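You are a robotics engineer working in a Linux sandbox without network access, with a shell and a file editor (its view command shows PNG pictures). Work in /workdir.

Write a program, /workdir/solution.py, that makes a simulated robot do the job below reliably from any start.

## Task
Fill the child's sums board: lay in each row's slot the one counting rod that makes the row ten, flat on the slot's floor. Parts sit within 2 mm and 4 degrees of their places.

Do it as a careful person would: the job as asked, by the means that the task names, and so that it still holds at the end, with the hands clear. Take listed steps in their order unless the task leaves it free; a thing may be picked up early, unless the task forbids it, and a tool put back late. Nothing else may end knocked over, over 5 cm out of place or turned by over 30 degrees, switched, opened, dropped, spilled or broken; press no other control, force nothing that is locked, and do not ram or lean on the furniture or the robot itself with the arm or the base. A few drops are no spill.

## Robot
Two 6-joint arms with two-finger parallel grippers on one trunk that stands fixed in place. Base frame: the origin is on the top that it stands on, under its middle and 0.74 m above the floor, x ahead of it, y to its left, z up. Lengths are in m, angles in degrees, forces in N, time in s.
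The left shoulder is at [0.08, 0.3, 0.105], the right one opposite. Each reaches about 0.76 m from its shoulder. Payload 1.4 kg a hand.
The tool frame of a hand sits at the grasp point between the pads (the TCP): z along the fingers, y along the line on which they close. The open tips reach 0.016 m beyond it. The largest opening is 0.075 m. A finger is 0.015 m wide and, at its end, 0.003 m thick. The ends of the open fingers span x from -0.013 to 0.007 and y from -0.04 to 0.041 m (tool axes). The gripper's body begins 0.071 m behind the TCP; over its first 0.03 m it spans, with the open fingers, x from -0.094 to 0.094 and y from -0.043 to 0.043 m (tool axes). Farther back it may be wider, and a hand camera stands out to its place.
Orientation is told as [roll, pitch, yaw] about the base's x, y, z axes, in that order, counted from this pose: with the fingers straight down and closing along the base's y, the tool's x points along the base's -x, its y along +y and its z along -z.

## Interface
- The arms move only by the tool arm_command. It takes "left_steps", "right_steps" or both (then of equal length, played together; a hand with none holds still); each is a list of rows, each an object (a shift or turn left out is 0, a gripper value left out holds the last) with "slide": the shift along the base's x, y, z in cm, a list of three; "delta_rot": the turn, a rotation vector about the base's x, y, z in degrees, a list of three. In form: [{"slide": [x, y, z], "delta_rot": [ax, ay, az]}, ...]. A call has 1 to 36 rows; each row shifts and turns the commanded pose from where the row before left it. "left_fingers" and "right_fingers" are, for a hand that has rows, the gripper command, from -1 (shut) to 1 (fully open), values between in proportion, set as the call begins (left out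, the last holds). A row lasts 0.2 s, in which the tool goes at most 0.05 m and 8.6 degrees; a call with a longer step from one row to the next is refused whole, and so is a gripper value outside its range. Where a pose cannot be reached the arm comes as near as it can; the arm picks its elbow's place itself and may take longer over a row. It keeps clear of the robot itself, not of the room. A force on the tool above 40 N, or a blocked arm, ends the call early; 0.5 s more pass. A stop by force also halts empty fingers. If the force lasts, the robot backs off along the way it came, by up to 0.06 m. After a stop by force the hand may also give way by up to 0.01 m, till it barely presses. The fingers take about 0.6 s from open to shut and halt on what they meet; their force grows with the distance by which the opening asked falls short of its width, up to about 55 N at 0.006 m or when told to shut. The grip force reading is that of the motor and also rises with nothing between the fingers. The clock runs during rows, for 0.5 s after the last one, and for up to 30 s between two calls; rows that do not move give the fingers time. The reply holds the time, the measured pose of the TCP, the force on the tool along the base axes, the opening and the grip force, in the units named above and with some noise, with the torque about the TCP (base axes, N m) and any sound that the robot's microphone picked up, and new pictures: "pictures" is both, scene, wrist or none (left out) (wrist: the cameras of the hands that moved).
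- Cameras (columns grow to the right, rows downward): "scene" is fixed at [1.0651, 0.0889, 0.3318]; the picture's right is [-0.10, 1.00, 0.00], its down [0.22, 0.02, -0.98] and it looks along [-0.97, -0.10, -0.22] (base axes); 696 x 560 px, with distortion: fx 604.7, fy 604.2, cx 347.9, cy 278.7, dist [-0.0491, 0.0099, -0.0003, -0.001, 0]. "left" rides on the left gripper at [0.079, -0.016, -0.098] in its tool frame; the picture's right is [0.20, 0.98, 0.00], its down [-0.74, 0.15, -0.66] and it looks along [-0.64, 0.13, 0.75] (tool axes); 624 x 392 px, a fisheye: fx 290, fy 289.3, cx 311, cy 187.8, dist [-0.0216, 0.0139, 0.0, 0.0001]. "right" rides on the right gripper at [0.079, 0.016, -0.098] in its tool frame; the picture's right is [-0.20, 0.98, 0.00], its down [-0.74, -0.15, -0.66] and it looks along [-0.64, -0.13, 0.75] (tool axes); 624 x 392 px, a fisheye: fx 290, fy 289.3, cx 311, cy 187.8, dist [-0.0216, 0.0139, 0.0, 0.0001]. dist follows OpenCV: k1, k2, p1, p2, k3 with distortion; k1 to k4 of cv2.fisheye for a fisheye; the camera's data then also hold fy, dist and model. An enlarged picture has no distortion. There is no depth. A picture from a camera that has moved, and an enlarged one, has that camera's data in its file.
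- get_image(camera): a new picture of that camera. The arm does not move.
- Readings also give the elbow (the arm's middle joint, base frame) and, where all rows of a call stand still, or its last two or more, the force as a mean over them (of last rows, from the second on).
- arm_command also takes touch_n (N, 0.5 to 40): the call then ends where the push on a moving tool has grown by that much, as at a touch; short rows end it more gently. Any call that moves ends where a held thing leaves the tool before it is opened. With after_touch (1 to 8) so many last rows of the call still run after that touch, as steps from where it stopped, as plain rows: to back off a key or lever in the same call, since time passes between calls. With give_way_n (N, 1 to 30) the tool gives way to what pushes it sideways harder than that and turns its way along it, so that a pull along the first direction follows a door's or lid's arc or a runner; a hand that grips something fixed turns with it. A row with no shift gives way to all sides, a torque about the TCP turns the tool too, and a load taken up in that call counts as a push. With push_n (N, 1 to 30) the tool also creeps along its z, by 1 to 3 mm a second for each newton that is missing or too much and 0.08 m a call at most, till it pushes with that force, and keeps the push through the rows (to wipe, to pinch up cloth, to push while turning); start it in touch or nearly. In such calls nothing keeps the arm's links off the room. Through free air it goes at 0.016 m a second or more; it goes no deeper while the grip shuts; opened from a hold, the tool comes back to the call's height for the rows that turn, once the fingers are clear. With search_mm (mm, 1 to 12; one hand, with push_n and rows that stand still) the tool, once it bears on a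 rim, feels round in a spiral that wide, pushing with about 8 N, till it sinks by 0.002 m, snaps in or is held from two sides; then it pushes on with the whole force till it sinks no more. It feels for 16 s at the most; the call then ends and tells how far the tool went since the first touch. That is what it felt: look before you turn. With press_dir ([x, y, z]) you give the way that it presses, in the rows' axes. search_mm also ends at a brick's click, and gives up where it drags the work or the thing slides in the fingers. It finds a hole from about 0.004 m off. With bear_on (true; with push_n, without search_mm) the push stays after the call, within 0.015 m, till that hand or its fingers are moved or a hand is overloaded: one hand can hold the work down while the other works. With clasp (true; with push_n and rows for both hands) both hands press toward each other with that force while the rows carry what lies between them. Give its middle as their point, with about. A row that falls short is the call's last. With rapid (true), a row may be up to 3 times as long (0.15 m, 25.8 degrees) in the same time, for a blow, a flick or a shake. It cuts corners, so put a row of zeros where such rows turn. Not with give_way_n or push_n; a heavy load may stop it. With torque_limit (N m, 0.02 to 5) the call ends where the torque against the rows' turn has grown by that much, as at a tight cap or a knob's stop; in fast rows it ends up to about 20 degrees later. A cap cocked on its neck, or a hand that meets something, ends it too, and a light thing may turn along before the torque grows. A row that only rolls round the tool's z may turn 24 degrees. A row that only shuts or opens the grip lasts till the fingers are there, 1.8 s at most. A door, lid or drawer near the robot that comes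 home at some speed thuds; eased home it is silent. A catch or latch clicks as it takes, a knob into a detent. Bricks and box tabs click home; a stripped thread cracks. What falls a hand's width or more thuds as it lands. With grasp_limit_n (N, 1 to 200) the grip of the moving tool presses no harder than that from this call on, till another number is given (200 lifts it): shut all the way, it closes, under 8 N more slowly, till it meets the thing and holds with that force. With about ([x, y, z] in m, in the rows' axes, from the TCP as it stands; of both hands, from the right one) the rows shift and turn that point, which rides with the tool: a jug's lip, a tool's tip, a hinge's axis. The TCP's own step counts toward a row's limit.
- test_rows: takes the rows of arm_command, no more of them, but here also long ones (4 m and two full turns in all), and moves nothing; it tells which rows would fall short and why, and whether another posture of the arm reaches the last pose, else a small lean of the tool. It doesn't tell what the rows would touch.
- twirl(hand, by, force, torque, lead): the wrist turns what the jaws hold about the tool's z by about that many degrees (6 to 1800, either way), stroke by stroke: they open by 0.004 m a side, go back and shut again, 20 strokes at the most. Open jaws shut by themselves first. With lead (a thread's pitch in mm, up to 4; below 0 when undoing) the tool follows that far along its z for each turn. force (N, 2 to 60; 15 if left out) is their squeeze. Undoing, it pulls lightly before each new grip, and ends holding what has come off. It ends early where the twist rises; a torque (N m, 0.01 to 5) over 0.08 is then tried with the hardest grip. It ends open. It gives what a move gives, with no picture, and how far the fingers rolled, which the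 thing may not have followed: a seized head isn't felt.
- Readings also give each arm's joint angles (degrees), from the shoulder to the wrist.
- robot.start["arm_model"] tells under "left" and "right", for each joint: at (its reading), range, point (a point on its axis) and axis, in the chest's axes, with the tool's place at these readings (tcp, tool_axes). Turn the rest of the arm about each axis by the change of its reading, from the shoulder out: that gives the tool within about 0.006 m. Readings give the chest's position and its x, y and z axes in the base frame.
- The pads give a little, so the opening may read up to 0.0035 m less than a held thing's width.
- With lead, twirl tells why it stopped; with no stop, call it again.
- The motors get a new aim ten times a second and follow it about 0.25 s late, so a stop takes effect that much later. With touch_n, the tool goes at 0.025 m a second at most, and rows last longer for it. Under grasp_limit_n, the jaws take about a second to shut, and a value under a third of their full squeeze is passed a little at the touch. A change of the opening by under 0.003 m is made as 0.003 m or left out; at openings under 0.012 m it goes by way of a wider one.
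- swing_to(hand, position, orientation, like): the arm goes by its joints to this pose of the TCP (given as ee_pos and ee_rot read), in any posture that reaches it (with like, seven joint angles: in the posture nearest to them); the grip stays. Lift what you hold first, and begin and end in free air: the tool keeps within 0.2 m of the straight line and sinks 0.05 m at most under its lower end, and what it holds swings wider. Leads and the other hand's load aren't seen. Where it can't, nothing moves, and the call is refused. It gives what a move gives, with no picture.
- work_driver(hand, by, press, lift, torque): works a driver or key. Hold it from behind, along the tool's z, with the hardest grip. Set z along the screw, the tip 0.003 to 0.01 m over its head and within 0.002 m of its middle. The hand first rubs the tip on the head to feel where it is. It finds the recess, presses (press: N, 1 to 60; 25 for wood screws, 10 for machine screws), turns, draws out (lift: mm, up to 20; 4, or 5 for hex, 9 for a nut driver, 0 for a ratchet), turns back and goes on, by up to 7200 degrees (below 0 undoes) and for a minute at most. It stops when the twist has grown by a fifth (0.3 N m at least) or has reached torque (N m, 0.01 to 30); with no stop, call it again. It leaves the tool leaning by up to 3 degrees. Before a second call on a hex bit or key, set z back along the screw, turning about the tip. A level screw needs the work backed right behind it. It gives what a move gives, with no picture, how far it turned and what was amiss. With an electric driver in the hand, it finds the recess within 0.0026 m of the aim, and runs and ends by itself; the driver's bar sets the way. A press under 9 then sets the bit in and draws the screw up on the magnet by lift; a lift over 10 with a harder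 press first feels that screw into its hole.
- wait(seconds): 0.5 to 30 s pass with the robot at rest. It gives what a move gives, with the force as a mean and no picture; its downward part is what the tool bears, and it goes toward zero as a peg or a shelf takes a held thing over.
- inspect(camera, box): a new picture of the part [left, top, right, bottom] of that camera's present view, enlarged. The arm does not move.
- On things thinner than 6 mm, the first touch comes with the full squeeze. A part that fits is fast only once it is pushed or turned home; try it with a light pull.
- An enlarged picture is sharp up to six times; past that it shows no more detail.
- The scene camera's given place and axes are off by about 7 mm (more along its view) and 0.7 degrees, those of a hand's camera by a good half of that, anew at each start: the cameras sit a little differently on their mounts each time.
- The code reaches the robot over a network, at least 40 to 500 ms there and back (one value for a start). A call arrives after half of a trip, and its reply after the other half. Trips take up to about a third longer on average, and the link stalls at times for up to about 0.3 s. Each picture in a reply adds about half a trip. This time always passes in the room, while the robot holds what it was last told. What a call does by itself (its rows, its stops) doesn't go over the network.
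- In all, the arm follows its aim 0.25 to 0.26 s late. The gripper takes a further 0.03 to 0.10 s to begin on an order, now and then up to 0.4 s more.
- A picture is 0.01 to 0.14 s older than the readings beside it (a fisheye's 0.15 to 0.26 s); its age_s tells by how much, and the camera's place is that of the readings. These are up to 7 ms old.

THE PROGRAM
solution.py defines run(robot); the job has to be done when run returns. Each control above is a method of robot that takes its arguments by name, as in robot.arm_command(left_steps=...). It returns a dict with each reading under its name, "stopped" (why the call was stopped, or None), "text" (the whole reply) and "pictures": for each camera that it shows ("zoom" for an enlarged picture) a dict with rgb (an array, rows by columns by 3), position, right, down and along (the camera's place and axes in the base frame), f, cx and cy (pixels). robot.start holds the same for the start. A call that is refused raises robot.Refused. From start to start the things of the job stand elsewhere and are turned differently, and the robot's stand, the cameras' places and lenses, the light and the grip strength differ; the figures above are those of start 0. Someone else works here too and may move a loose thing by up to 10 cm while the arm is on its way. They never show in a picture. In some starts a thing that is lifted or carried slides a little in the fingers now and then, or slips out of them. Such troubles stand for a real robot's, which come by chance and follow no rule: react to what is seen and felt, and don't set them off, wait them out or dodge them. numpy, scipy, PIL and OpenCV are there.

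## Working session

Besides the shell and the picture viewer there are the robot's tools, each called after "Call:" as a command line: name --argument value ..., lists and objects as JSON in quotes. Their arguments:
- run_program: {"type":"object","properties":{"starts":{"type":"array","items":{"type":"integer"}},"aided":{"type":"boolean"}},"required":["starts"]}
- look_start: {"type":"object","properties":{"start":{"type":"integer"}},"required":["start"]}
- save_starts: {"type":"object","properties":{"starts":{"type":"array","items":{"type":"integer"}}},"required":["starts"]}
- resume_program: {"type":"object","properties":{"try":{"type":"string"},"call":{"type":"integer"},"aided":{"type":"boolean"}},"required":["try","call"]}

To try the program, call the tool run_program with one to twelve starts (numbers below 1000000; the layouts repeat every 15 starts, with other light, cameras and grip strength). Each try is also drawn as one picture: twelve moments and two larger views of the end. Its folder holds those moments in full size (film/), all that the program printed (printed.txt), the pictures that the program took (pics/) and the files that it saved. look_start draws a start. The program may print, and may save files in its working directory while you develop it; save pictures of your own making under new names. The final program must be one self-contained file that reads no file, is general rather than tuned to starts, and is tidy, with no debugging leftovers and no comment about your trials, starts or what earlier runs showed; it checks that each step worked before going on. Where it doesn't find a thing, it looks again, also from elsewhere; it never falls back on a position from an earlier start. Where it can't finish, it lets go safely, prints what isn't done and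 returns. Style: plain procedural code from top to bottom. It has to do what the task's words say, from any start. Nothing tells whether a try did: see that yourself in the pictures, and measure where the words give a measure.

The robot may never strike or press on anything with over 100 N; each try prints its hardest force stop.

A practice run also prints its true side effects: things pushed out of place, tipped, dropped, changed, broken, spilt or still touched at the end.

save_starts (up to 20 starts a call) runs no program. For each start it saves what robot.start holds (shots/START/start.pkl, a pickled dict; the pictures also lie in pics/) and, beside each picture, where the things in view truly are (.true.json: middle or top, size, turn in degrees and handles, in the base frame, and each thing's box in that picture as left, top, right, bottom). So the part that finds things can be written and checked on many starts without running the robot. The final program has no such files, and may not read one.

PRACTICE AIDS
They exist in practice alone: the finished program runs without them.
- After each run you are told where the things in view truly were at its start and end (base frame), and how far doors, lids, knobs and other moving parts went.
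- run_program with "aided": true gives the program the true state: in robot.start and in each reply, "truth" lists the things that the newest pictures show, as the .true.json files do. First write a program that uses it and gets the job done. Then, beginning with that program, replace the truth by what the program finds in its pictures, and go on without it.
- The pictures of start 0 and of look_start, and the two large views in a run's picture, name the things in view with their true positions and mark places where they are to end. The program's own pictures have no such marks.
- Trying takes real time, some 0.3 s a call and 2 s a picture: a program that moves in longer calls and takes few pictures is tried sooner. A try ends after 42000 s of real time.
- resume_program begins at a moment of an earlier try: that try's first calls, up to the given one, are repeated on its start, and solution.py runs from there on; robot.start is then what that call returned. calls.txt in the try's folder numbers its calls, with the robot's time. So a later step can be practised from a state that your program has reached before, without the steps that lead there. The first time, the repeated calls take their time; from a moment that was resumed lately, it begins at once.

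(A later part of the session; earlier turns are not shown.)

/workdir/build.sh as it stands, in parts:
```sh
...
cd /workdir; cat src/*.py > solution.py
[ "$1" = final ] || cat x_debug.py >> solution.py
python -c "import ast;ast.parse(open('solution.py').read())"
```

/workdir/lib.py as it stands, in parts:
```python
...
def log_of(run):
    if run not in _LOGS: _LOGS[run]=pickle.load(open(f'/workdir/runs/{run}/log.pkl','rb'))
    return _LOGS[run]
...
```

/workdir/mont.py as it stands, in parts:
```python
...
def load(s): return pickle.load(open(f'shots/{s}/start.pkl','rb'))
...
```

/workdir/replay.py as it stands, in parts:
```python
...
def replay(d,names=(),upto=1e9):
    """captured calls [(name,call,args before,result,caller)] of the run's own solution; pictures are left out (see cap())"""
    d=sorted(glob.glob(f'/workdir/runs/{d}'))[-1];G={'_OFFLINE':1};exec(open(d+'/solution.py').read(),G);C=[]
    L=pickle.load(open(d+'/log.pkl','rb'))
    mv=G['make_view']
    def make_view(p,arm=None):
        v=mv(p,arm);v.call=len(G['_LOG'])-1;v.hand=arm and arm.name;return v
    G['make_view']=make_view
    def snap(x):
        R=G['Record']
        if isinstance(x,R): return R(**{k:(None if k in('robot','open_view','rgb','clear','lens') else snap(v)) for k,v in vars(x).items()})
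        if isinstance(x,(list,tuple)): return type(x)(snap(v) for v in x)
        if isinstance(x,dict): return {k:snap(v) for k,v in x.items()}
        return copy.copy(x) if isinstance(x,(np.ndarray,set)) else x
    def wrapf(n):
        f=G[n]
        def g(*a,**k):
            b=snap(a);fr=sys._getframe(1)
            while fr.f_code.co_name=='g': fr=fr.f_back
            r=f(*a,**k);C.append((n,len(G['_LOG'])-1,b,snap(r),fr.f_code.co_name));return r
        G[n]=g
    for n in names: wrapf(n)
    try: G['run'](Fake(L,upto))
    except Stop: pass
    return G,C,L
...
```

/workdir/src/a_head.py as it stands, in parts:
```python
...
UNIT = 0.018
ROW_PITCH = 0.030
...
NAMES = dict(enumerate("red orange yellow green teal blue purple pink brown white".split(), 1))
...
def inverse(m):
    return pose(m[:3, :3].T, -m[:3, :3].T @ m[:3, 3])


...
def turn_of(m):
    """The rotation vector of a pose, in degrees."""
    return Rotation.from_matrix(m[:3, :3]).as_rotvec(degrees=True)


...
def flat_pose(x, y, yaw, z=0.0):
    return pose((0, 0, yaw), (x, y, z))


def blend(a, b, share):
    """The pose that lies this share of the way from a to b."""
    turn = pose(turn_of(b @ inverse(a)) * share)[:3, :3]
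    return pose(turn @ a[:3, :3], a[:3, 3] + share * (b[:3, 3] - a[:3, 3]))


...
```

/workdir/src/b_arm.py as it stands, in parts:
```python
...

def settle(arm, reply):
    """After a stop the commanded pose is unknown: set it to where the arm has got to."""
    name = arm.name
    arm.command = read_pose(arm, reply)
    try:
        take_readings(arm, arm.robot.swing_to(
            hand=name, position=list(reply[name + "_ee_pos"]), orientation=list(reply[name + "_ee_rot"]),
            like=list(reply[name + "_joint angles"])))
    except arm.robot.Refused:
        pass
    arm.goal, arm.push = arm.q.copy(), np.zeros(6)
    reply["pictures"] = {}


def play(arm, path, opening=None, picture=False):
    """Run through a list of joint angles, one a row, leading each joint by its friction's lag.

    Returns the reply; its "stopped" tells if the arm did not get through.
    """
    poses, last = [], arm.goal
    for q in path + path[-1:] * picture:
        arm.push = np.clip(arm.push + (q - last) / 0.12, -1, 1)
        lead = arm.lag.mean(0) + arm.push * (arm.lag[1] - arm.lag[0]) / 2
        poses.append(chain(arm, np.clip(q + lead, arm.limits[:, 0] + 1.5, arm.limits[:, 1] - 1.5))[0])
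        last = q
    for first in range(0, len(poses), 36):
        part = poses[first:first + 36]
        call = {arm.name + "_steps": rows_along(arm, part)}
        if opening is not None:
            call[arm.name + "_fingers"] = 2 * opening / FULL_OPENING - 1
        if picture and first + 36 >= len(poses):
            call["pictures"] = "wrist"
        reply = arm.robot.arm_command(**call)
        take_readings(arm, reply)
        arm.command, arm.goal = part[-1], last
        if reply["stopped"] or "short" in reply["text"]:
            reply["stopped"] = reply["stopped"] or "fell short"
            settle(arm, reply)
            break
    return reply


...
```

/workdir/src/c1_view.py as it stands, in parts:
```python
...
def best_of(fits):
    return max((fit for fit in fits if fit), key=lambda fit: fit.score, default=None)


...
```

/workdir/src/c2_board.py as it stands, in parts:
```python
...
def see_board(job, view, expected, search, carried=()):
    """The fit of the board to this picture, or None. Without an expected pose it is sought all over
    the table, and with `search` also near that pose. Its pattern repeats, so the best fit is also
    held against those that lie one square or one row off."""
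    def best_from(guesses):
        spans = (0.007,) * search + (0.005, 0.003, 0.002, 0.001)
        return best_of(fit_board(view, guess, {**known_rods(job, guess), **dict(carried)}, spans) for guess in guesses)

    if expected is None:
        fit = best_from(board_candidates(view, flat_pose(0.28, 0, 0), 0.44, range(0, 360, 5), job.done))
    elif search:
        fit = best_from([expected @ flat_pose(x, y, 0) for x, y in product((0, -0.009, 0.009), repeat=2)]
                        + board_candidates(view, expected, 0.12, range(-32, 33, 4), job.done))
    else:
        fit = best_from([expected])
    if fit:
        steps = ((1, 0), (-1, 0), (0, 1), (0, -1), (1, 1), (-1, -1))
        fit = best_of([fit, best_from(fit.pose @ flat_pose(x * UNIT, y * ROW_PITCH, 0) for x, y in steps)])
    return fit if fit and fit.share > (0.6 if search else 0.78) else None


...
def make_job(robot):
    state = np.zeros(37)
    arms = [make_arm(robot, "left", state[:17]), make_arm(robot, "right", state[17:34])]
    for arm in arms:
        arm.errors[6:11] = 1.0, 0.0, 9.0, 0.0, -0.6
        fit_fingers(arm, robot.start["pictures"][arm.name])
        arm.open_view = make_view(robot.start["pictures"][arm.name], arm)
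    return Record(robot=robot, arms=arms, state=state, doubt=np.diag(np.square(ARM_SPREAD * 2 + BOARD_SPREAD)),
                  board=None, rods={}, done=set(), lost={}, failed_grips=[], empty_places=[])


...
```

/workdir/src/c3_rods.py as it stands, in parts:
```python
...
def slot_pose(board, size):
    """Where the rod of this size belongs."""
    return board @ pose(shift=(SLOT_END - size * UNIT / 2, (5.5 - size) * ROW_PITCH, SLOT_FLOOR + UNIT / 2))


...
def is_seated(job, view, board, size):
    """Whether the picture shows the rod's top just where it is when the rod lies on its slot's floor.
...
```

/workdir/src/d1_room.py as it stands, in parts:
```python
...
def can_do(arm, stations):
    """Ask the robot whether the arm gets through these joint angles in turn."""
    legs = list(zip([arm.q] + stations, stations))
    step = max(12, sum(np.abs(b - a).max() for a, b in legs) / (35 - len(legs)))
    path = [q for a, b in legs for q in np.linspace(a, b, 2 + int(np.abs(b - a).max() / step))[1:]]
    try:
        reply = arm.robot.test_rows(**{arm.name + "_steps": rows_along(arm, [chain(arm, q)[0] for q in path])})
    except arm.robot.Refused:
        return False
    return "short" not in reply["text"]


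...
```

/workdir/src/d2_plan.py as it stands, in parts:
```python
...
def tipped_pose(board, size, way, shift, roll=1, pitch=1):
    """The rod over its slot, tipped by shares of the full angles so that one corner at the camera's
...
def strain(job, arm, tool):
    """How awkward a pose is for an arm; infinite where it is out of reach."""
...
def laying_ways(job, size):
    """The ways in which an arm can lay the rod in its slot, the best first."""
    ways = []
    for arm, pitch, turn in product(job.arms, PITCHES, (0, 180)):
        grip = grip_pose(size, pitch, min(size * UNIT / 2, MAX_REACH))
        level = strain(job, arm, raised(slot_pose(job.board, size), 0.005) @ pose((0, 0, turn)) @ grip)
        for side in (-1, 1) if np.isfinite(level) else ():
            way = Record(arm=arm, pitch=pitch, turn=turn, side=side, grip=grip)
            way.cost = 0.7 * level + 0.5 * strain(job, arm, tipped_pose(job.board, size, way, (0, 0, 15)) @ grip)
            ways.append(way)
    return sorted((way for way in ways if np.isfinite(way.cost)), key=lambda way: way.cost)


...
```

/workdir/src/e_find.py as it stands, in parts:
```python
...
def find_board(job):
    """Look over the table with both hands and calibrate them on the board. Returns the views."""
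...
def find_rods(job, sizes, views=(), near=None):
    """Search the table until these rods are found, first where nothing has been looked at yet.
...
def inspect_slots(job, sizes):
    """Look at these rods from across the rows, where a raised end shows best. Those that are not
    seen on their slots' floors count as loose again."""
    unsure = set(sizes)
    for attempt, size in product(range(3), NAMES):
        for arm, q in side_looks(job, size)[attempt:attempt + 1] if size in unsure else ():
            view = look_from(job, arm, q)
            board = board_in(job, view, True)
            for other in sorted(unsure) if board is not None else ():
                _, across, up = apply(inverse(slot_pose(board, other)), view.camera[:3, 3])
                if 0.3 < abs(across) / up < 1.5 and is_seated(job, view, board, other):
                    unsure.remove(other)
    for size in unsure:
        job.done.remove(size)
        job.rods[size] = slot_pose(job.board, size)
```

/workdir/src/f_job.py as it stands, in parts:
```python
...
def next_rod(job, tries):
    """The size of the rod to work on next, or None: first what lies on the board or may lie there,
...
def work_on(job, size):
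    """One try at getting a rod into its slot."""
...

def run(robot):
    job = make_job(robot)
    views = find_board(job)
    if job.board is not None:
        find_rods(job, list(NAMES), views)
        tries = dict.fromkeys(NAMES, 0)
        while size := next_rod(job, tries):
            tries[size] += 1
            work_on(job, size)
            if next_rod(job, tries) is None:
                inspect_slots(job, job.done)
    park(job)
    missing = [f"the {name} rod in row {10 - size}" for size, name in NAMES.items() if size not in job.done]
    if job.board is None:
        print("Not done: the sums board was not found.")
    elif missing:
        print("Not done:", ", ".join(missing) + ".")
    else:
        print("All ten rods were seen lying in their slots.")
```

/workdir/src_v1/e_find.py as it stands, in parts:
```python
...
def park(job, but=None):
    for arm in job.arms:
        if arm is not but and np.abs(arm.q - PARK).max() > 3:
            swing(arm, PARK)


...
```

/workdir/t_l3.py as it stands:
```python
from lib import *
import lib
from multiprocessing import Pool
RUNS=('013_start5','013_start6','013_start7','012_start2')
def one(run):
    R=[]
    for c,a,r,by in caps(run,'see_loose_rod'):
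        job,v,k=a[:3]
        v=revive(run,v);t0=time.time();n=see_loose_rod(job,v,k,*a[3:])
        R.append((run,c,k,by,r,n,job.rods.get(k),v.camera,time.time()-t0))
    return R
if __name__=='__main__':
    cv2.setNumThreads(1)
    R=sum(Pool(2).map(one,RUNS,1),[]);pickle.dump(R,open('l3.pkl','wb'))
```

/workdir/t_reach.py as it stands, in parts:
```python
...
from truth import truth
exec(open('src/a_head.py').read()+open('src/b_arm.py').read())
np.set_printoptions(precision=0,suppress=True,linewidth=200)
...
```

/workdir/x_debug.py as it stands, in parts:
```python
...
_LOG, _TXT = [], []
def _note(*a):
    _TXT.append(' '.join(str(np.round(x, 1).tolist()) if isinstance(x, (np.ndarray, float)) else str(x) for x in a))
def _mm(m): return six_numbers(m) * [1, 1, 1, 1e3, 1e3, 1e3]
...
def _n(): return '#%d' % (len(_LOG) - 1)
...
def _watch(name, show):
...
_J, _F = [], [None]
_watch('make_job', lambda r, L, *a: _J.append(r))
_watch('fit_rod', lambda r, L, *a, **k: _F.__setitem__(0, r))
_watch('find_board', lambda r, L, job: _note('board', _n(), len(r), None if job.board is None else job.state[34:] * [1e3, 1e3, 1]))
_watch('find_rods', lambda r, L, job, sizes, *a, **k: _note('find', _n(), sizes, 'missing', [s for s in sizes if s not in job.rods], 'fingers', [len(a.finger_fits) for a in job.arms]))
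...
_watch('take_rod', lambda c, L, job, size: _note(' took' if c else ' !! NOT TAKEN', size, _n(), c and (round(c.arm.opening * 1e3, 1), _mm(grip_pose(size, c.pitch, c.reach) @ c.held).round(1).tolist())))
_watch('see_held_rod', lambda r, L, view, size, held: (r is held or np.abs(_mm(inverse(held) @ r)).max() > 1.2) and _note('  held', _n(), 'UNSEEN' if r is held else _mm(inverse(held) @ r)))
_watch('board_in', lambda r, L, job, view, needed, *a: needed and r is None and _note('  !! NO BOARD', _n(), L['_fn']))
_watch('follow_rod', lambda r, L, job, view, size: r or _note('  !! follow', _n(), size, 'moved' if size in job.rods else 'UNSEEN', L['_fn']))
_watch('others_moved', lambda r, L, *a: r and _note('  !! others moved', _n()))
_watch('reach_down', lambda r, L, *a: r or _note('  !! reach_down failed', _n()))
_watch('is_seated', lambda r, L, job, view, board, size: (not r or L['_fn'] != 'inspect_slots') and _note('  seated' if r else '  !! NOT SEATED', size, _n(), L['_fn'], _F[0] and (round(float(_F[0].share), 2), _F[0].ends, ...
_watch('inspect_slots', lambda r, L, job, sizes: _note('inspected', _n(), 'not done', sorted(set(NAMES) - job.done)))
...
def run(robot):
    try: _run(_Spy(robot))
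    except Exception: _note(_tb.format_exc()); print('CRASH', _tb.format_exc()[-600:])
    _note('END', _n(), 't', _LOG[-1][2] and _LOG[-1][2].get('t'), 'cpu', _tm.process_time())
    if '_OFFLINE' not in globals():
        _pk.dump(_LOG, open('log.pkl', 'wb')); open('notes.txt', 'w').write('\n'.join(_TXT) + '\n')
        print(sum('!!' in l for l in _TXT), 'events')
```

View /workdir/v/a.png

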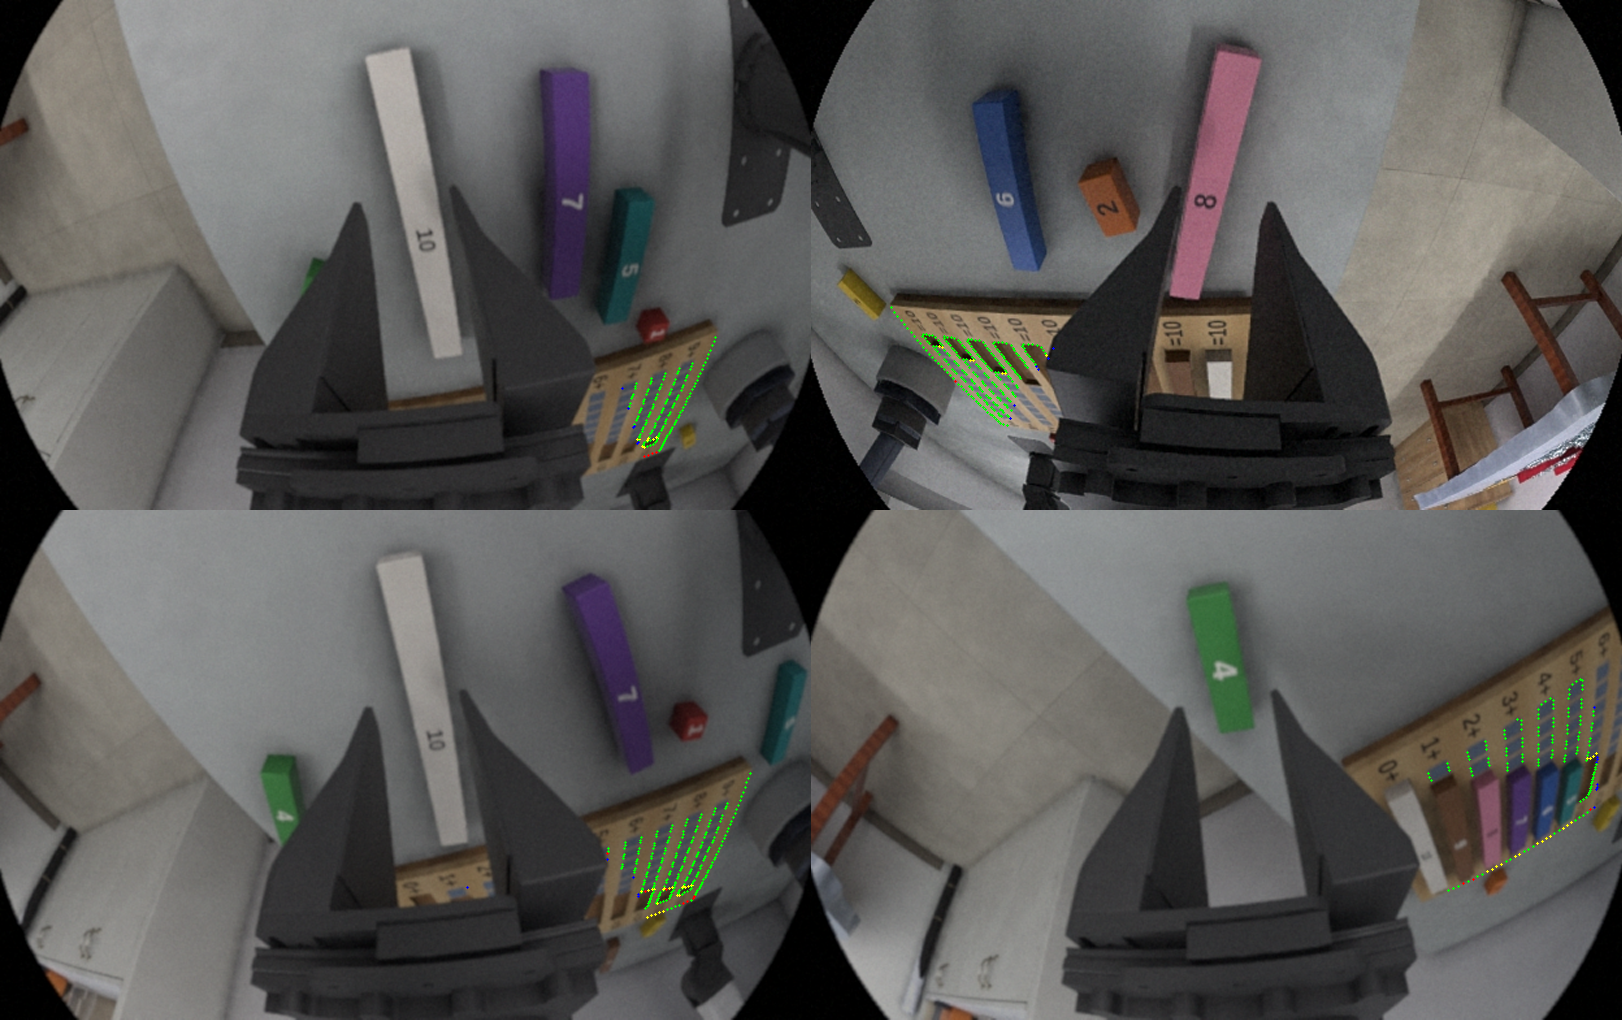

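```bash
cd /workdir && python - <<'E'
def sub(p,*pairs):
    s=open(p).read()
    for a,b in zip(pairs[::2],pairs[1::2]):
        assert s.count(a)==1,(p,a,s.count(a))
        s=s.replace(a,b)
    open(p,'w').write(s)
open('sub.py','w').write('''def sub(p,*pairs):
    s=open(p).read()
    for a,b in zip(pairs[::2],pairs[1::2]):
        assert s.count(a)==1,(p,a,s.count(a))
        s=s.replace(a,b)
    open(p,'w').write(s)
''')
sub('src/c2_board.py','''        fit = best_of([fit, best_from(fit.pose @ flat_pose(x * UNIT, y * ROW_PITCH, 0) for x, y in steps)])
''','''        other = best_from(fit.pose @ flat_pose(x * UNIT, y * ROW_PITCH, 0) for x, y in steps)
        fit = other if other and other.score > 1.1 * fit.score else fit
''','board=None, rods={}','board=None, home=None, rods={}')
sub('src/b_arm.py','''def settle(arm, reply):''','''def in_short_steps(start, poses):
    """The poses, with others between those that lie farther apart than a row may go."""
    steps = []
    for a, b in zip([start] + poses, poses):
        count = 1 + int(max(np.linalg.norm((b - a)[:3, 3]) / 0.048, np.linalg.norm(turn_of(b @ inverse(a))) / 8.3))
        steps += [blend(a, b, (i + 1) / count) for i in range(count)]
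    return steps


def falls_short(reply):
    return "short" in reply["text"]


def settle(arm, reply):''','''        last = q
    for first''','''        last = q
    poses = in_short_steps(arm.command, poses)
    for first''','or "short" in reply["text"]:','or falls_short(reply):')
sub('src/d1_room.py','return "short" not in reply["text"]','return not falls_short(reply)')
sub('src/d2_plan.py','''    """The ways in which an arm can lay the rod in its slot, the best first."""
    ways = []
''','''    """The ways in which an arm can lay the rod in its slot, the best first. Laying nudges the board,
    so those are preferred that nudge it back to where it lay."""
    ways, drift = [], (job.board - job.home)[:3, 3]
''','''            way.cost = 0.7 * level + 0.5 * strain(job, arm, tipped_pose(job.board, size, way, (0, 0, 15)) @ grip)
''','''            tipped = tipped_pose(job.board, size, way, (0, 0, 15))
            way.cost = 0.7 * level + 0.5 * strain(job, arm, tipped @ grip) + 80 * drift @ tipped[:3, :3] @ (1, side, 0)
''')
sub('src/e_find.py','''Those that are not
    seen on their slots' floors count as loose again."""
    unsure = set(sizes)''','''Those that are not
    seen on their slots' floors count as loose again. Returns those that no picture showed."""
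    unsure, judged = set(sizes), set()''','''                if 0.3 < abs(across) / up < 1.5 and is_seated(job, view, board, other):
                    unsure.remove(other)
    for size in unsure:
        job.done.remove(size)
        job.rods[size] = slot_pose(job.board, size)
''','''                if 0.3 < abs(across) / up < 1.5:
                    judged.add(other)
                    if is_seated(job, view, board, other):
                        unsure.remove(other)
    for size in unsure & judged:
        job.done.remove(size)
        job.rods[size] = slot_pose(job.board, size)
    return unsure - judged
''')
s=open('src/f_job.py').read()
s=s[:s.index('def run(robot):')]+'''def run(robot):
    job, unchecked = make_job(robot), set()
    views = find_board(job)
    job.home = job.board
    if job.board is not None:
        find_rods(job, list(NAMES), views)
        tries = dict.fromkeys(NAMES, 0)
        while size := next_rod(job, tries):
            tries[size] += 1
            work_on(job, size)
            if next_rod(job, tries) is None:
                unchecked = inspect_slots(job, job.done)
    park(job)
    if job.board is None:
        print("The sums board was not found.")
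    for size, name in NAMES.items():
        if size not in job.done:
            print(f"Not done: the {name} rod is not in row {10 - size}.")
        elif size in unchecked:
            print(f"The {name} rod was laid in row {10 - size}, but could not be checked at the end.")
    if len(job.done - unchecked) == len(NAMES):
        print("All ten rods were seen lying in their slots.")
'''
open('src/f_job.py','w').write(s)
sub('x_debug.py',"_pk.dump(_LOG, open('log.pkl', 'wb'));","[_pk.dump(_LOG[i:i + 100], open('log%02d.pkl' % (i // 100), 'wb')) for i in range(0, len(_LOG), 100)];",
"(r is held or np.abs(_mm(inverse(held) @ r)).max() > 1.2) and _note('  held', _n(), 'UNSEEN' if r is held else _mm(inverse(held) @ r)))","r is held or _note('  !! slid', _n(), _mm(inverse(held) @ r)))",
", L['_fn'], _F[0] and (round(float(_F[0].share), 2), _F[0].ends, _mm(inverse(slot_pose(board, size)) @ _F[0].pose).round(1).tolist())))",", L['_fn']))",
"lambda r, L, job, view, size: r or _note('  !! follow'","lambda r, L, job, view, size, *a: r or _note('  !! follow'",
"_watch('fit_rod', lambda r, L, *a, **k: _F.__setitem__(0, r))\n","_watch('forget_board', lambda r, L, *a: L['_fn'] == 'board_in' and _note('  !! forget_board', _n()))\n")
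sub('lib.py',"pickle.load(open(f'/workdir/runs/{run}/log.pkl','rb'))","sum((pickle.load(open(f,'rb')) for f in sorted(glob.glob(f'/workdir/runs/{run}/log*.pkl'))),[])")
sub('replay.py',"L=pickle.load(open(d+'/log.pkl','rb'))","L=sum((pickle.load(open(f,'rb')) for f in sorted(glob.glob(d+'/log*.pkl'))),[])")
E
./build.sh && export OMP_NUM_THREADS=1 OPENBLAS_NUM_THREADS=1 && python t_l3.py && python t_l4.py
df -h /workdir | tail -1
```

```text
find_rods 343 old 169 new 169 cpu 28
others_moved 189 old 65 new 68 cpu 8
follow_rod 129 old 128 new 128 cpu 18
013_start5 22 10 follow_rod None -> None
013_start5 50 10 follow_rod ([0, 0, 1, 14, 2, 0], 0.81, 2, 63) -> ([0, -1, 2, 7, 1, -2], 0.91, 3, 458)
013_start5 51 10 follow_rod ([0, 0, 1, 17, 4, 1], 0.78, 2, 53) -> ([0, -1, 2, 8, 3, -1], 0.88, 3, 412)
013_start5 52 10 follow_rod ([0, 0, 2, 19, 4, 2], 0.65, 2, 35) -> ([0, -1, 2, 9, 3, 0], 0.69, 3, 192)
013_start5 53 10 follow_rod ([0, 0, 2, 20, 4, 2], 0.6, 2, 23) -> ([0, -1, 2, 10, 3, 0], 0.68, 3, 158)
/dev/vda        252G  2.0G   80G   3% /
```

Call:
run_program --starts '[3,0,1,9,10,11,12,13]' --aided true

```text
start 3: the program ran to its end; ended at 561 s after 163 calls; force stops 0; side effects: none; picture: runs/014_start3/film.png
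truly, at the start (base frame, m): sums board middle [0.312, 0.198, 0.008], turned 56.0 degrees; red counting rod middle [0.215, 0.04, 0.009], turned 77.0 degrees; orange counting rod middle [0.474, 0.337, 0.009], turned 60.0 degrees; yellow counting rod middle [0.347, 0.446, 0.009], turned 32.0 degrees; green counting rod middle [0.278, -0.049, 0.009], turned 53.0 degrees; teal counting rod middle [0.044, 0.156, 0.009], turned 13.0 degrees; blue counting rod middle [0.45, 0.381, 0.009], turned 46.0 degrees; purple counting rod middle [0.114, 0.063, 0.009], turned 44.0 degrees; pink counting rod middle [0.581, 0.277, 0.009], turned 72.0 degrees; brown counting rod middle [0.453, 0.455, 0.009], turned 46.0 degrees; white counting rod middle [0.125, -0.044, 0.009], turned 30.0 degrees
truly, at the end (base frame, m): sums board middle [0.307, 0.198, 0.008], turned 56.0 degrees; red counting rod middle [0.237, 0.336, 0.018], turned 146.0 degrees; orange counting rod middle [0.256, 0.312, 0.018], turned 56.0 degrees; yellow counting rod middle [0.277, 0.288, 0.018], turned 56.0 degrees; green counting rod middle [0.296, 0.263, 0.018], turned 56.0 degrees; teal counting rod middle [0.316, 0.24, 0.018], turned 56.0 degrees; blue counting rod middle [0.336, 0.215, 0.018], turned 56.0 degrees; purple counting rod middle [0.356, 0.191, 0.018], turned 56.0 degrees; pink counting rod middle [0.376, 0.167, 0.018], turned 56.0 degrees; brown counting rod middle [0.396, 0.142, 0.018], turned 56.0 degrees; white counting rod middle [0.417, 0.118, 0.018], turned 56.0 degrees
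All ten rods were seen lying in their slots.
2 events

start 0: the program ran to its end; ended at 535 s after 159 calls; force stops 0; side effects: none; picture: runs/014_start0/film.png
truly, at the start (base frame, m): sums board middle [0.262, 0.022, 0.008], turned 88.0 degrees; red counting rod middle [0.322, -0.133, 0.009], turned 102.0 degrees; orange counting rod middle [0.35, 0.211, 0.009], turned 86.0 degrees; yellow counting rod middle [0.048, 0.139, 0.009], turned 58.0 degrees; green counting rod middle [0.387, -0.234, 0.009], turned 115.0 degrees; teal counting rod middle [0.132, -0.178, 0.009], turned 102.0 degrees; blue counting rod middle [0.272, 0.218, 0.009], turned 85.0 degrees; purple counting rod middle [0.196, -0.192, 0.009], turned 84.0 degrees; pink counting rod middle [0.428, 0.248, 0.009], turned 97.0 degrees; brown counting rod middle [0.215, 0.304, 0.009], turned 98.0 degrees; white counting rod middle [0.311, -0.251, 0.009], turned 97.0 degrees
truly, at the end (base frame, m): sums board middle [0.262, 0.023, 0.008], turned 88.0 degrees; red counting rod middle [0.129, 0.103, 0.018], turned 88.0 degrees; orange counting rod middle [0.159, 0.093, 0.018], turned 88.0 degrees; yellow counting rod middle [0.189, 0.082, 0.018], turned 88.0 degrees; green counting rod middle [0.219, 0.072, 0.018], turned 88.0 degrees; teal counting rod middle [0.249, 0.062, 0.018], turned 88.0 degrees; blue counting rod middle [0.278, 0.052, 0.018], turned 88.0 degrees; purple counting rod middle [0.308, 0.042, 0.018], turned 88.0 degrees; pink counting rod middle [0.338, 0.032, 0.018], turned 88.0 degrees; brown counting rod middle [0.367, 0.022, 0.018], turned 88.0 degrees; white counting rod middle [0.397, 0.011, 0.018], turned 88.0 degrees
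All ten rods were seen lying in their slots.
0 events

start 1: the program ran to its end; ended at 599 s after 195 calls; force stops 0; side effects: none; picture: runs/014_start1/film.png
truly, at the start (base frame, m): sums board middle [0.31, 0.26, 0.008], turned 58.0 degrees; red counting rod middle [0.147, 0.122, 0.009], turned 40.0 degrees; orange counting rod middle [0.485, 0.428, 0.009], turned 35.0 degrees; yellow counting rod middle [0.332, 0.494, 0.009], turned 33.0 degrees; green counting rod middle [0.252, -0.031, 0.009], turned 52.0 degrees; teal counting rod middle [0.058, 0.104, 0.009], turned 16.0 degrees; blue counting rod middle [0.456, 0.467, 0.009], turned 45.0 degrees; purple counting rod middle [0.146, 0.031, 0.009], turned 62.0 degrees; pink counting rod middle [0.547, 0.368, 0.009], turned 60.0 degrees; brown counting rod middle [0.411, 0.5, 0.009], turned 62.0 degrees; white counting rod middle [0.192, -0.019, 0.009], turned 44.0 degrees; clamp leaflet middle [0.246, 0.522, -0.247], turned 54.0 degrees
truly, at the end (base frame, m): sums board middle [0.3, 0.256, 0.008], turned 58.0 degrees; red counting rod middle [0.226, 0.391, 0.018], turned 58.0 degrees; orange counting rod middle [0.246, 0.368, 0.018], turned 57.0 degrees; yellow counting rod middle [0.267, 0.344, 0.018], turned 57.0 degrees; green counting rod middle [0.288, 0.32, 0.018], turned 58.0 degrees; teal counting rod middle [0.308, 0.297, 0.018], turned 57.0 degrees; blue counting rod middle [0.328, 0.273, 0.018], turned 57.0 degrees; purple counting rod middle [0.349, 0.25, 0.018], turned 58.0 degrees; pink counting rod middle [0.369, 0.226, 0.018], turned 57.0 degrees; brown counting rod middle [0.39, 0.202, 0.018], turned 57.0 degrees; white counting rod middle [0.411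, 0.178, 0.018], turned 58.0 degrees
All ten rods were seen lying in their slots.
19 events

start 9: the program ran to its end; ended at 564 s after 184 calls; force stops 0; side effects: none; picture: runs/014_start9/film.png
truly, at the start (base frame, m): sums board middle [0.303, 0.212, 0.008], turned 78.0 degrees; red counting rod middle [0.126, 0.08, 0.009], turned 57.0 degrees; orange counting rod middle [0.487, 0.349, 0.009], turned 56.0 degrees; yellow counting rod middle [0.131, 0.438, 0.009], turned 42.0 degrees; green counting rod middle [0.365, -0.059, 0.009], turned 105.0 degrees; teal counting rod middle [0.012, 0.139, 0.009], turned 50.0 degrees; blue counting rod middle [0.313, 0.435, 0.009], turned 72.0 degrees; purple counting rod middle [0.157, -0.037, 0.009], turned 90.0 degrees; pink counting rod middle [0.457, 0.434, 0.009], turned 85.0 degrees; brown counting rod middle [0.274, 0.498, 0.009], turned 76.0 degrees; white counting rod middle [0.269, -0.09, 0.009], turned 76.0 degrees; clamp leaflet middle [0.123, 0.43, -0.247], turned 75.0 degrees
truly, at the end (base frame, m): sums board middle [0.297, 0.213, 0.008], turned 79.0 degrees; red counting rod middle [0.18, 0.313, 0.018], turned 79.0 degrees; orange counting rod middle [0.208, 0.298, 0.018], turned 79.0 degrees; yellow counting rod middle [0.235, 0.283, 0.018], turned 79.0 degrees; green counting rod middle [0.262, 0.269, 0.018], turned 79.0 degrees; teal counting rod middle [0.291, 0.255, 0.018], turned 79.0 degrees; blue counting rod middle [0.318, 0.239, 0.018], turned 79.0 degrees; purple counting rod middle [0.346, 0.225, 0.018], turned 79.0 degrees; pink counting rod middle [0.373, 0.21, 0.018], turned 79.0 degrees; brown counting rod middle [0.401, 0.195, 0.018], turned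 79.0 degrees; white counting rod middle [0.429, 0.181, 0.018], turned 78.0 degrees
All ten rods were seen lying in their slots.
3 events

start 10: the program ran to its end; ended at 688 s after 182 calls; force stops 0; side effects: none; picture: runs/014_start10/film.png
truly, at the start (base frame, m): sums board middle [0.247, -0.017, 0.008], turned 90.0 degrees; red counting rod middle [0.322, -0.2, 0.009], turned 102.0 degrees; orange counting rod middle [0.285, 0.168, 0.009], turned 87.0 degrees; yellow counting rod middle [0.024, 0.148, 0.009], turned 107.0 degrees; green counting rod middle [0.375, -0.198, 0.009], turned 98.0 degrees; teal counting rod middle [0.227, -0.316, 0.009], turned 85.0 degrees; blue counting rod middle [0.242, 0.207, 0.009], turned 88.0 degrees; purple counting rod middle [0.14, -0.236, 0.009], turned 88.0 degrees; pink counting rod middle [0.372, 0.234, 0.009], turned 110.0 degrees; brown counting rod middle [0.164, 0.221, 0.009], turned 77.0 degrees; white counting rod middle [0.302, -0.328, 0.009], turned 89.0 degrees
truly, at the end (base frame, m): sums board middle [0.248, -0.022, 0.008], turned 91.0 degrees; red counting rod middle [0.112, 0.051, 0.018], turned 91.0 degrees; orange counting rod middle [0.142, 0.043, 0.018], turned 90.0 degrees; yellow counting rod middle [0.172, 0.034, 0.018], turned 90.0 degrees; green counting rod middle [0.202, 0.025, 0.018], turned 91.0 degrees; teal counting rod middle [0.233, 0.016, 0.018], turned 91.0 degrees; blue counting rod middle [0.263, 0.008, 0.018], turned 91.0 degrees; purple counting rod middle [0.293, -0.001, 0.018], turned 91.0 degrees; pink counting rod middle [0.323, -0.009, 0.018], turned 91.0 degrees; brown counting rod middle [0.353, -0.017, 0.018], turned 91.0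 degrees; white counting rod middle [0.383, -0.026, 0.018], turned -89.0 degrees
All ten rods were seen lying in their slots.
17 events

start 11: the program ran to its end; ended at 1379 s after 360 calls; force stops 0; side effects: none; picture: runs/014_start11/film.png
truly, at the start (base frame, m): sums board middle [0.276, 0.011, 0.008], turned 89.0 degrees; red counting rod middle [0.236, -0.157, 0.009], turned 108.0 degrees; orange counting rod middle [0.34, 0.221, 0.009], turned 63.0 degrees; yellow counting rod middle [0.046, 0.149, 0.009], turned 50.0 degrees; green counting rod middle [0.385, -0.183, 0.009], turned 65.0 degrees; teal counting rod middle [0.112, -0.192, 0.009], turned 94.0 degrees; blue counting rod middle [0.282, 0.242, 0.009], turned 88.0 degrees; purple counting rod middle [0.225, -0.267, 0.009], turned 99.0 degrees; pink counting rod middle [0.393, 0.229, 0.009], turned 91.0 degrees; brown counting rod middle [0.227, 0.256, 0.009], turned 77.0 degrees; white counting rod middle [0.298, -0.264, 0.009], turned 87.0 degrees
truly, at the end (base frame, m): sums board middle [0.275, 0.011, 0.008], turned 89.0 degrees; red counting rod middle [0.141, 0.088, 0.018], turned 89.0 degrees; orange counting rod middle [0.326, 0.202, 0.018], turned 64.0 degrees; yellow counting rod middle [0.201, 0.07, 0.018], turned 89.0 degrees; green counting rod middle [0.231, 0.059, 0.018], turned 89.0 degrees; teal counting rod middle [0.261, 0.05, 0.018], turned 89.0 degrees; blue counting rod middle [0.29, 0.041, 0.018], turned 89.0 degrees; purple counting rod middle [0.321, 0.031, 0.018], turned 89.0 degrees; pink counting rod middle [0.351, 0.022, 0.018], turned 89.0 degrees; brown counting rod middle [0.38, 0.013, 0.018], turned 89.0 degrees; white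 counting rod middle [0.411, 0.003, 0.018], turned 89.0 degrees
Not done: the orange rod is not in row 8.
34 events

start 12: the program ran to its end; ended at 547 s after 165 calls; force stops 0; side effects: none; picture: runs/014_start12/film.png
truly, at the start (base frame, m): sums board middle [0.233, -0.006, 0.008], turned 83.0 degrees; red counting rod middle [0.298, -0.23, 0.009], turned 59.0 degrees; orange counting rod middle [0.337, 0.163, 0.009], turned 70.0 degrees; yellow counting rod middle [0.122, 0.187, 0.009], turned 48.0 degrees; green counting rod middle [0.386, -0.231, 0.009], turned 89.0 degrees; teal counting rod middle [-0.003, -0.139, 0.009], turned 120.0 degrees; blue counting rod middle [0.298, 0.235, 0.009], turned 95.0 degrees; purple counting rod middle [0.167, -0.239, 0.009], turned 81.0 degrees; pink counting rod middle [0.418, 0.21, 0.009], turned 84.0 degrees; brown counting rod middle [0.229, 0.222, 0.009], turned 71.0 degrees; white counting rod middle [0.214, -0.325, 0.009], turned 74.0 degrees
truly, at the end (base frame, m): sums board middle [0.233, -0.001, 0.008], turned 82.0 degrees; red counting rod middle [0.11, 0.093, 0.018], turned 82.0 degrees; orange counting rod middle [0.139, 0.08, 0.018], turned 81.0 degrees; yellow counting rod middle [0.167, 0.066, 0.018], turned 82.0 degrees; green counting rod middle [0.196, 0.053, 0.018], turned 82.0 degrees; teal counting rod middle [0.224, 0.04, 0.018], turned 81.0 degrees; blue counting rod middle [0.253, 0.027, 0.018], turned 82.0 degrees; purple counting rod middle [0.281, 0.013, 0.018], turned 82.0 degrees; pink counting rod middle [0.31, 0.0, 0.018], turned 82.0 degrees; brown counting rod middle [0.338, -0.013, 0.018], turned 82.0 degrees; white counting rod middle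 [0.366, -0.027, 0.018], turned -98.0 degrees
All ten rods were seen lying in their slots.
3 events

start 13: the program ran to its end; ended at 632 s after 192 calls; force stops 0; side effects: none; picture: runs/014_start13/film.png
truly, at the start (base frame, m): sums board middle [0.302, 0.295, 0.008], turned 89.0 degrees; red counting rod middle [0.26, 0.108, 0.009], turned 78.0 degrees; orange counting rod middle [0.391, 0.485, 0.009], turned 57.0 degrees; yellow counting rod middle [0.093, 0.456, 0.009], turned 81.0 degrees; green counting rod middle [0.362, 0.052, 0.009], turned 58.0 degrees; teal counting rod middle [0.056, 0.123, 0.009], turned 106.0 degrees; blue counting rod middle [0.335, 0.561, 0.009], turned 82.0 degrees; purple counting rod middle [0.205, 0.06, 0.009], turned 76.0 degrees; pink counting rod middle [0.461, 0.547, 0.009], turned 76.0 degrees; brown counting rod middle [0.255, 0.557, 0.009], turned 88.0 degrees; white counting rod middle [0.294, 0.008, 0.009], turned 90.0 degrees; clamp leaflet middle [0.103, 0.509, -0.247], turned 82.0 degrees
truly, at the end (base frame, m): sums board middle [0.295, 0.295, 0.008], turned 89.0 degrees; red counting rod middle [0.161, 0.372, 0.018], turned 89.0 degrees; orange counting rod middle [0.191, 0.362, 0.018], turned 89.0 degrees; yellow counting rod middle [0.221, 0.353, 0.018], turned 89.0 degrees; green counting rod middle [0.251, 0.343, 0.018], turned 89.0 degrees; teal counting rod middle [0.28, 0.335, 0.018], turned 89.0 degrees; blue counting rod middle [0.31, 0.325, 0.018], turned 89.0 degrees; purple counting rod middle [0.341, 0.316, 0.018], turned 89.0 degrees; pink counting rod middle [0.37, 0.306, 0.018], turned 89.0 degrees; brown counting rod middle [0.4, 0.297, 0.018],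 turned 89.0 degrees; white counting rod middle [0.43, 0.287, 0.018], turned 89.0 degrees
All ten rods were seen lying in their slots.
10 events
```

```bash
cd /workdir; for s in 11 1 10 13 3 9 12; do echo "== $s"; grep -E '!!|\?\?|END' runs/014_start$s/notes.txt | cut -c1-150; done
```

```text
== 11
  !! #140 arm_command stopped in row 5 (left hand): the held thing left the tool; the commanded pose is now the measured one []
  !! line_up failed #141
  !! line_up failed #141
  !! line_up failed #141
  !! line_up failed #141
  !! follow #144 2 UNSEEN set_down
  !! set_down 2 #144 False
  !! follow #152 2 UNSEEN take_rod
 !! NOT TAKEN 2 #154 None
  !! follow #180 2 UNSEEN take_rod
 !! NOT TAKEN 2 #182 None
  !! reach_down failed #201
 !! NOT TAKEN 2 #203 None
  !! follow #220 2 UNSEEN take_rod
 !! NOT TAKEN 2 #222 None
  !! follow #245 2 UNSEEN take_rod
 !! NOT TAKEN 2 #247 None
  !! follow #270 2 UNSEEN take_rod
 !! NOT TAKEN 2 #272 None
  !! follow #298 2 UNSEEN take_rod
 !! NOT TAKEN 2 #300 None
  !! follow #322 2 UNSEEN take_rod
 !! NOT TAKEN 2 #324 None
  !! follow #351 2 UNSEEN take_rod
 !! NOT TAKEN 2 #353 None
  !! NOT SEATED 6 #354 inspect_slots
  !! NOT SEATED 7 #354 inspect_slots
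  !! NOT SEATED 8 #354 inspect_slots
  !! NOT SEATED 9 #354 inspect_slots
  !! NOT SEATED 10 #354 inspect_slots
  !! NOT SEATED 8 #355 inspect_slots
  !! NOT SEATED 9 #355 inspect_slots
  !! NOT SEATED 10 #355 inspect_slots
  !! NOT SEATED 10 #356 inspect_slots
END #360 t 1379.3 cpu 116.1
== 1
  !! #32 arm_command stopped in row 6 (left hand): the held thing left the tool; the commanded pose is now the measured one []
  !! line_up failed #34
  !! line_up failed #34
  !! line_up failed #34
  !! line_up failed #34
  !! follow #37 9 moved set_down
  !! set_down 9 #37 True
  !! NOT SEATED 9 #53 lay_rod
  !! NOT SEATED 9 #54 inspect_slots
  !! NOT SEATED 9 #55 inspect_slots
  !! NOT SEATED 9 #56 inspect_slots
  !! #77 arm_command stopped in row 6 (left hand): the held thing left the tool; the commanded pose is now the measured one []
  !! line_up failed #79
  !! line_up failed #79
  !! line_up failed #79
  !! line_up failed #79
  !! follow #82 8 moved set_down
  !! set_down 8 #82 True
  !! NOT SEATED 7 #193 inspect_slots
END #195 t 598.6 cpu 68.8
== 10
  !! follow #126 3 UNSEEN take_rod
 !! NOT TAKEN 3 #128 None
  !! NOT SEATED 5 #175 inspect_slots
  !! NOT SEATED 6 #175 inspect_slots
  !! NOT SEATED 7 #175 inspect_slots
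  !! NOT SEATED 8 #175 inspect_slots
  !! NOT SEATED 9 #175 inspect_slots
  !! NOT SEATED 10 #175 inspect_slots
  !! NOT SEATED 7 #176 inspect_slots
  !! NOT SEATED 8 #176 inspect_slots
  !! NOT SEATED 9 #176 inspect_slots
  !! NOT SEATED 10 #176 inspect_slots
  !! NOT SEATED 8 #177 inspect_slots
  !! NOT SEATED 9 #177 inspect_slots
  !! NOT SEATED 10 #177 inspect_slots
  !! NOT SEATED 9 #178 inspect_slots
  !! NOT SEATED 10 #178 inspect_slots
END #182 t 687.8 cpu 78.3
== 13
  !! NOT SEATED 9 #46 lay_rod
  !! NOT SEATED 9 #47 inspect_slots
  !! NOT SEATED 9 #48 inspect_slots
  !! NOT SEATED 9 #49 inspect_slots
  !! reach_down failed #71
 !! NOT TAKEN 8 #73 None
  !! slid #164 [0.0, 12.1, 0.0, 2.3, 0.0, 1.6]
  !! NOT SEATED 2 #168 put_in
  !! put_in failed #168
  !! slid #170 [0.0, -6.0, 0.0, -1.0, 0.0, -2.5]
END #192 t 631.7 cpu 69.7
== 3
  !! NOT SEATED 9 #44 lay_rod
  ??  #90 test_rows None [" (row 16: the arm would meet the robot's body; short by 0.038 m and 6.0 degrees; another posture of the arm reaches the las
  ??  #91 test_rows None ["6 (row 8: the arm would meet the robot's body; short by 0.003 m and 3.0 degrees; another posture of the arm reaches the las
  !! NOT SEATED 1 #159 lay_rod
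END #163 t 560.5 cpu 56.3
== 9
  !! NOT SEATED 9 #46 lay_rod
  ??  #90 test_rows None [" (row 9: the arm would meet the robot's body; short by 0.017 m and 18.0 degrees; another posture of the arm reaches the las
  ??  #91 test_rows None [" (row 9: the arm would meet the robot's body; short by 0.017 m and 18.0 degrees; another posture of the arm reaches the las
  ??  #92 test_rows None [" (row 12: the arm would meet the robot's body; short by 0.012 m and 0.0 degrees; another posture of the arm reaches the las
  ??  #93 test_rows None [" (row 12: the arm would meet the robot's body; short by 0.012 m and 0.0 degrees; another posture of the arm reaches the las
  ??  #94 test_rows None [" (row 9: the arm would meet the robot's body; short by 0.016 m and 21.0 degrees; another posture of the arm reaches the las
  ??  #95 test_rows None [" (row 9: the arm would meet the robot's body; short by 0.016 m and 21.0 degrees; another posture of the arm reaches the las
  ??  #96 test_rows None [" (row 9: the arm would meet the robot's body; short by 0.017 m and 18.0 degrees; another posture of the arm reaches the las
  ??  #97 test_rows None ["3 (row 11: the arm would meet the robot's body; short by 0.02 m and 0.0 degrees; another posture of the arm reaches the las
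  ??  #98 test_rows None [" (row 9: the arm would meet the robot's body; short by 0.017 m and 18.0 degrees; another posture of the arm reaches the las
  ??  #99 test_rows None ["3 (row 11: the arm would meet the robot's body; short by 0.02 m and 0.0 degrees; another posture of the arm reaches the las
  ??  #100 test_rows None [" (row 12: the arm would meet the robot's body; short by 0.012 m and 0.0 degrees; another posture of the arm reaches the la
  ??  #101 test_rows None ["(row 12: the arm would meet the robot's body; short by 0.033 m and 10.0 degrees; another posture of the arm reaches the la
  ??  #102 test_rows None [" (row 12: the arm would meet the robot's body; short by 0.012 m and 0.0 degrees; another posture of the arm reaches the la
  ??  #103 test_rows None ["(row 12: the arm would meet the robot's body; short by 0.033 m and 10.0 degrees; another posture of the arm reaches the la
  ??  #104 test_rows None [" (row 9: the arm would meet the robot's body; short by 0.016 m and 21.0 degrees; another posture of the arm reaches the la
  ??  #105 test_rows None [" (row 9: the arm would meet the robot's body; short by 0.016 m and 21.0 degrees; another posture of the arm reaches the la
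  ??  #106 test_rows None [" (row 14: the arm would meet the robot's body; short by 0.016 m and 0.0 degrees; another posture of the arm reaches the la
  ??  #107 test_rows None [" (row 9: the arm would meet the robot's body; short by 0.011 m and 13.0 degrees; another posture of the arm reaches the la
  ??  #108 test_rows None [" (row 14: the arm would meet the robot's body; short by 0.016 m and 0.0 degrees; another posture of the arm reaches the la
  ??  #109 test_rows None ["5 (row 9: the arm would meet the robot's body; short by 0.006 m and 7.0 degrees; another posture of the arm reaches the la
  ??  #110 test_rows None [" (row 10: the arm would meet the robot's body; short by 0.019 m and 0.0 degrees; another posture of the arm reaches the la
  ??  #111 test_rows None [" (row 9: the arm would meet the robot's body; short by 0.011 m and 13.0 degrees; another posture of the arm reaches the la
  ??  #112 test_rows None ["5 (row 9: the arm would meet the robot's body; short by 0.006 m and 7.0 degrees; another posture of the arm reaches the la
  ??  #113 test_rows None [" (row 10: the arm would meet the robot's body; short by 0.019 m and 0.0 degrees; another posture of the arm reaches the la
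  !! slid #120 [0.0, 5.6, 0.0, -1.8, 0.0, 2.8]
  !! slid #121 [0.0, -5.3, 0.0, 1.4, 0.0, 2.1]
END #184 t 563.4 cpu 56.6
== 12
  !! slid #95 [0.0, 11.6, 0.0, 1.1, 0.0, 2.6]
  !! slid #96 [0.0, -11.8, 0.0, 1.7, 0.0, 0.7]
  !! NOT SEATED 6 #163 inspect_slots
END #165 t 547.0 cpu 71.6
```

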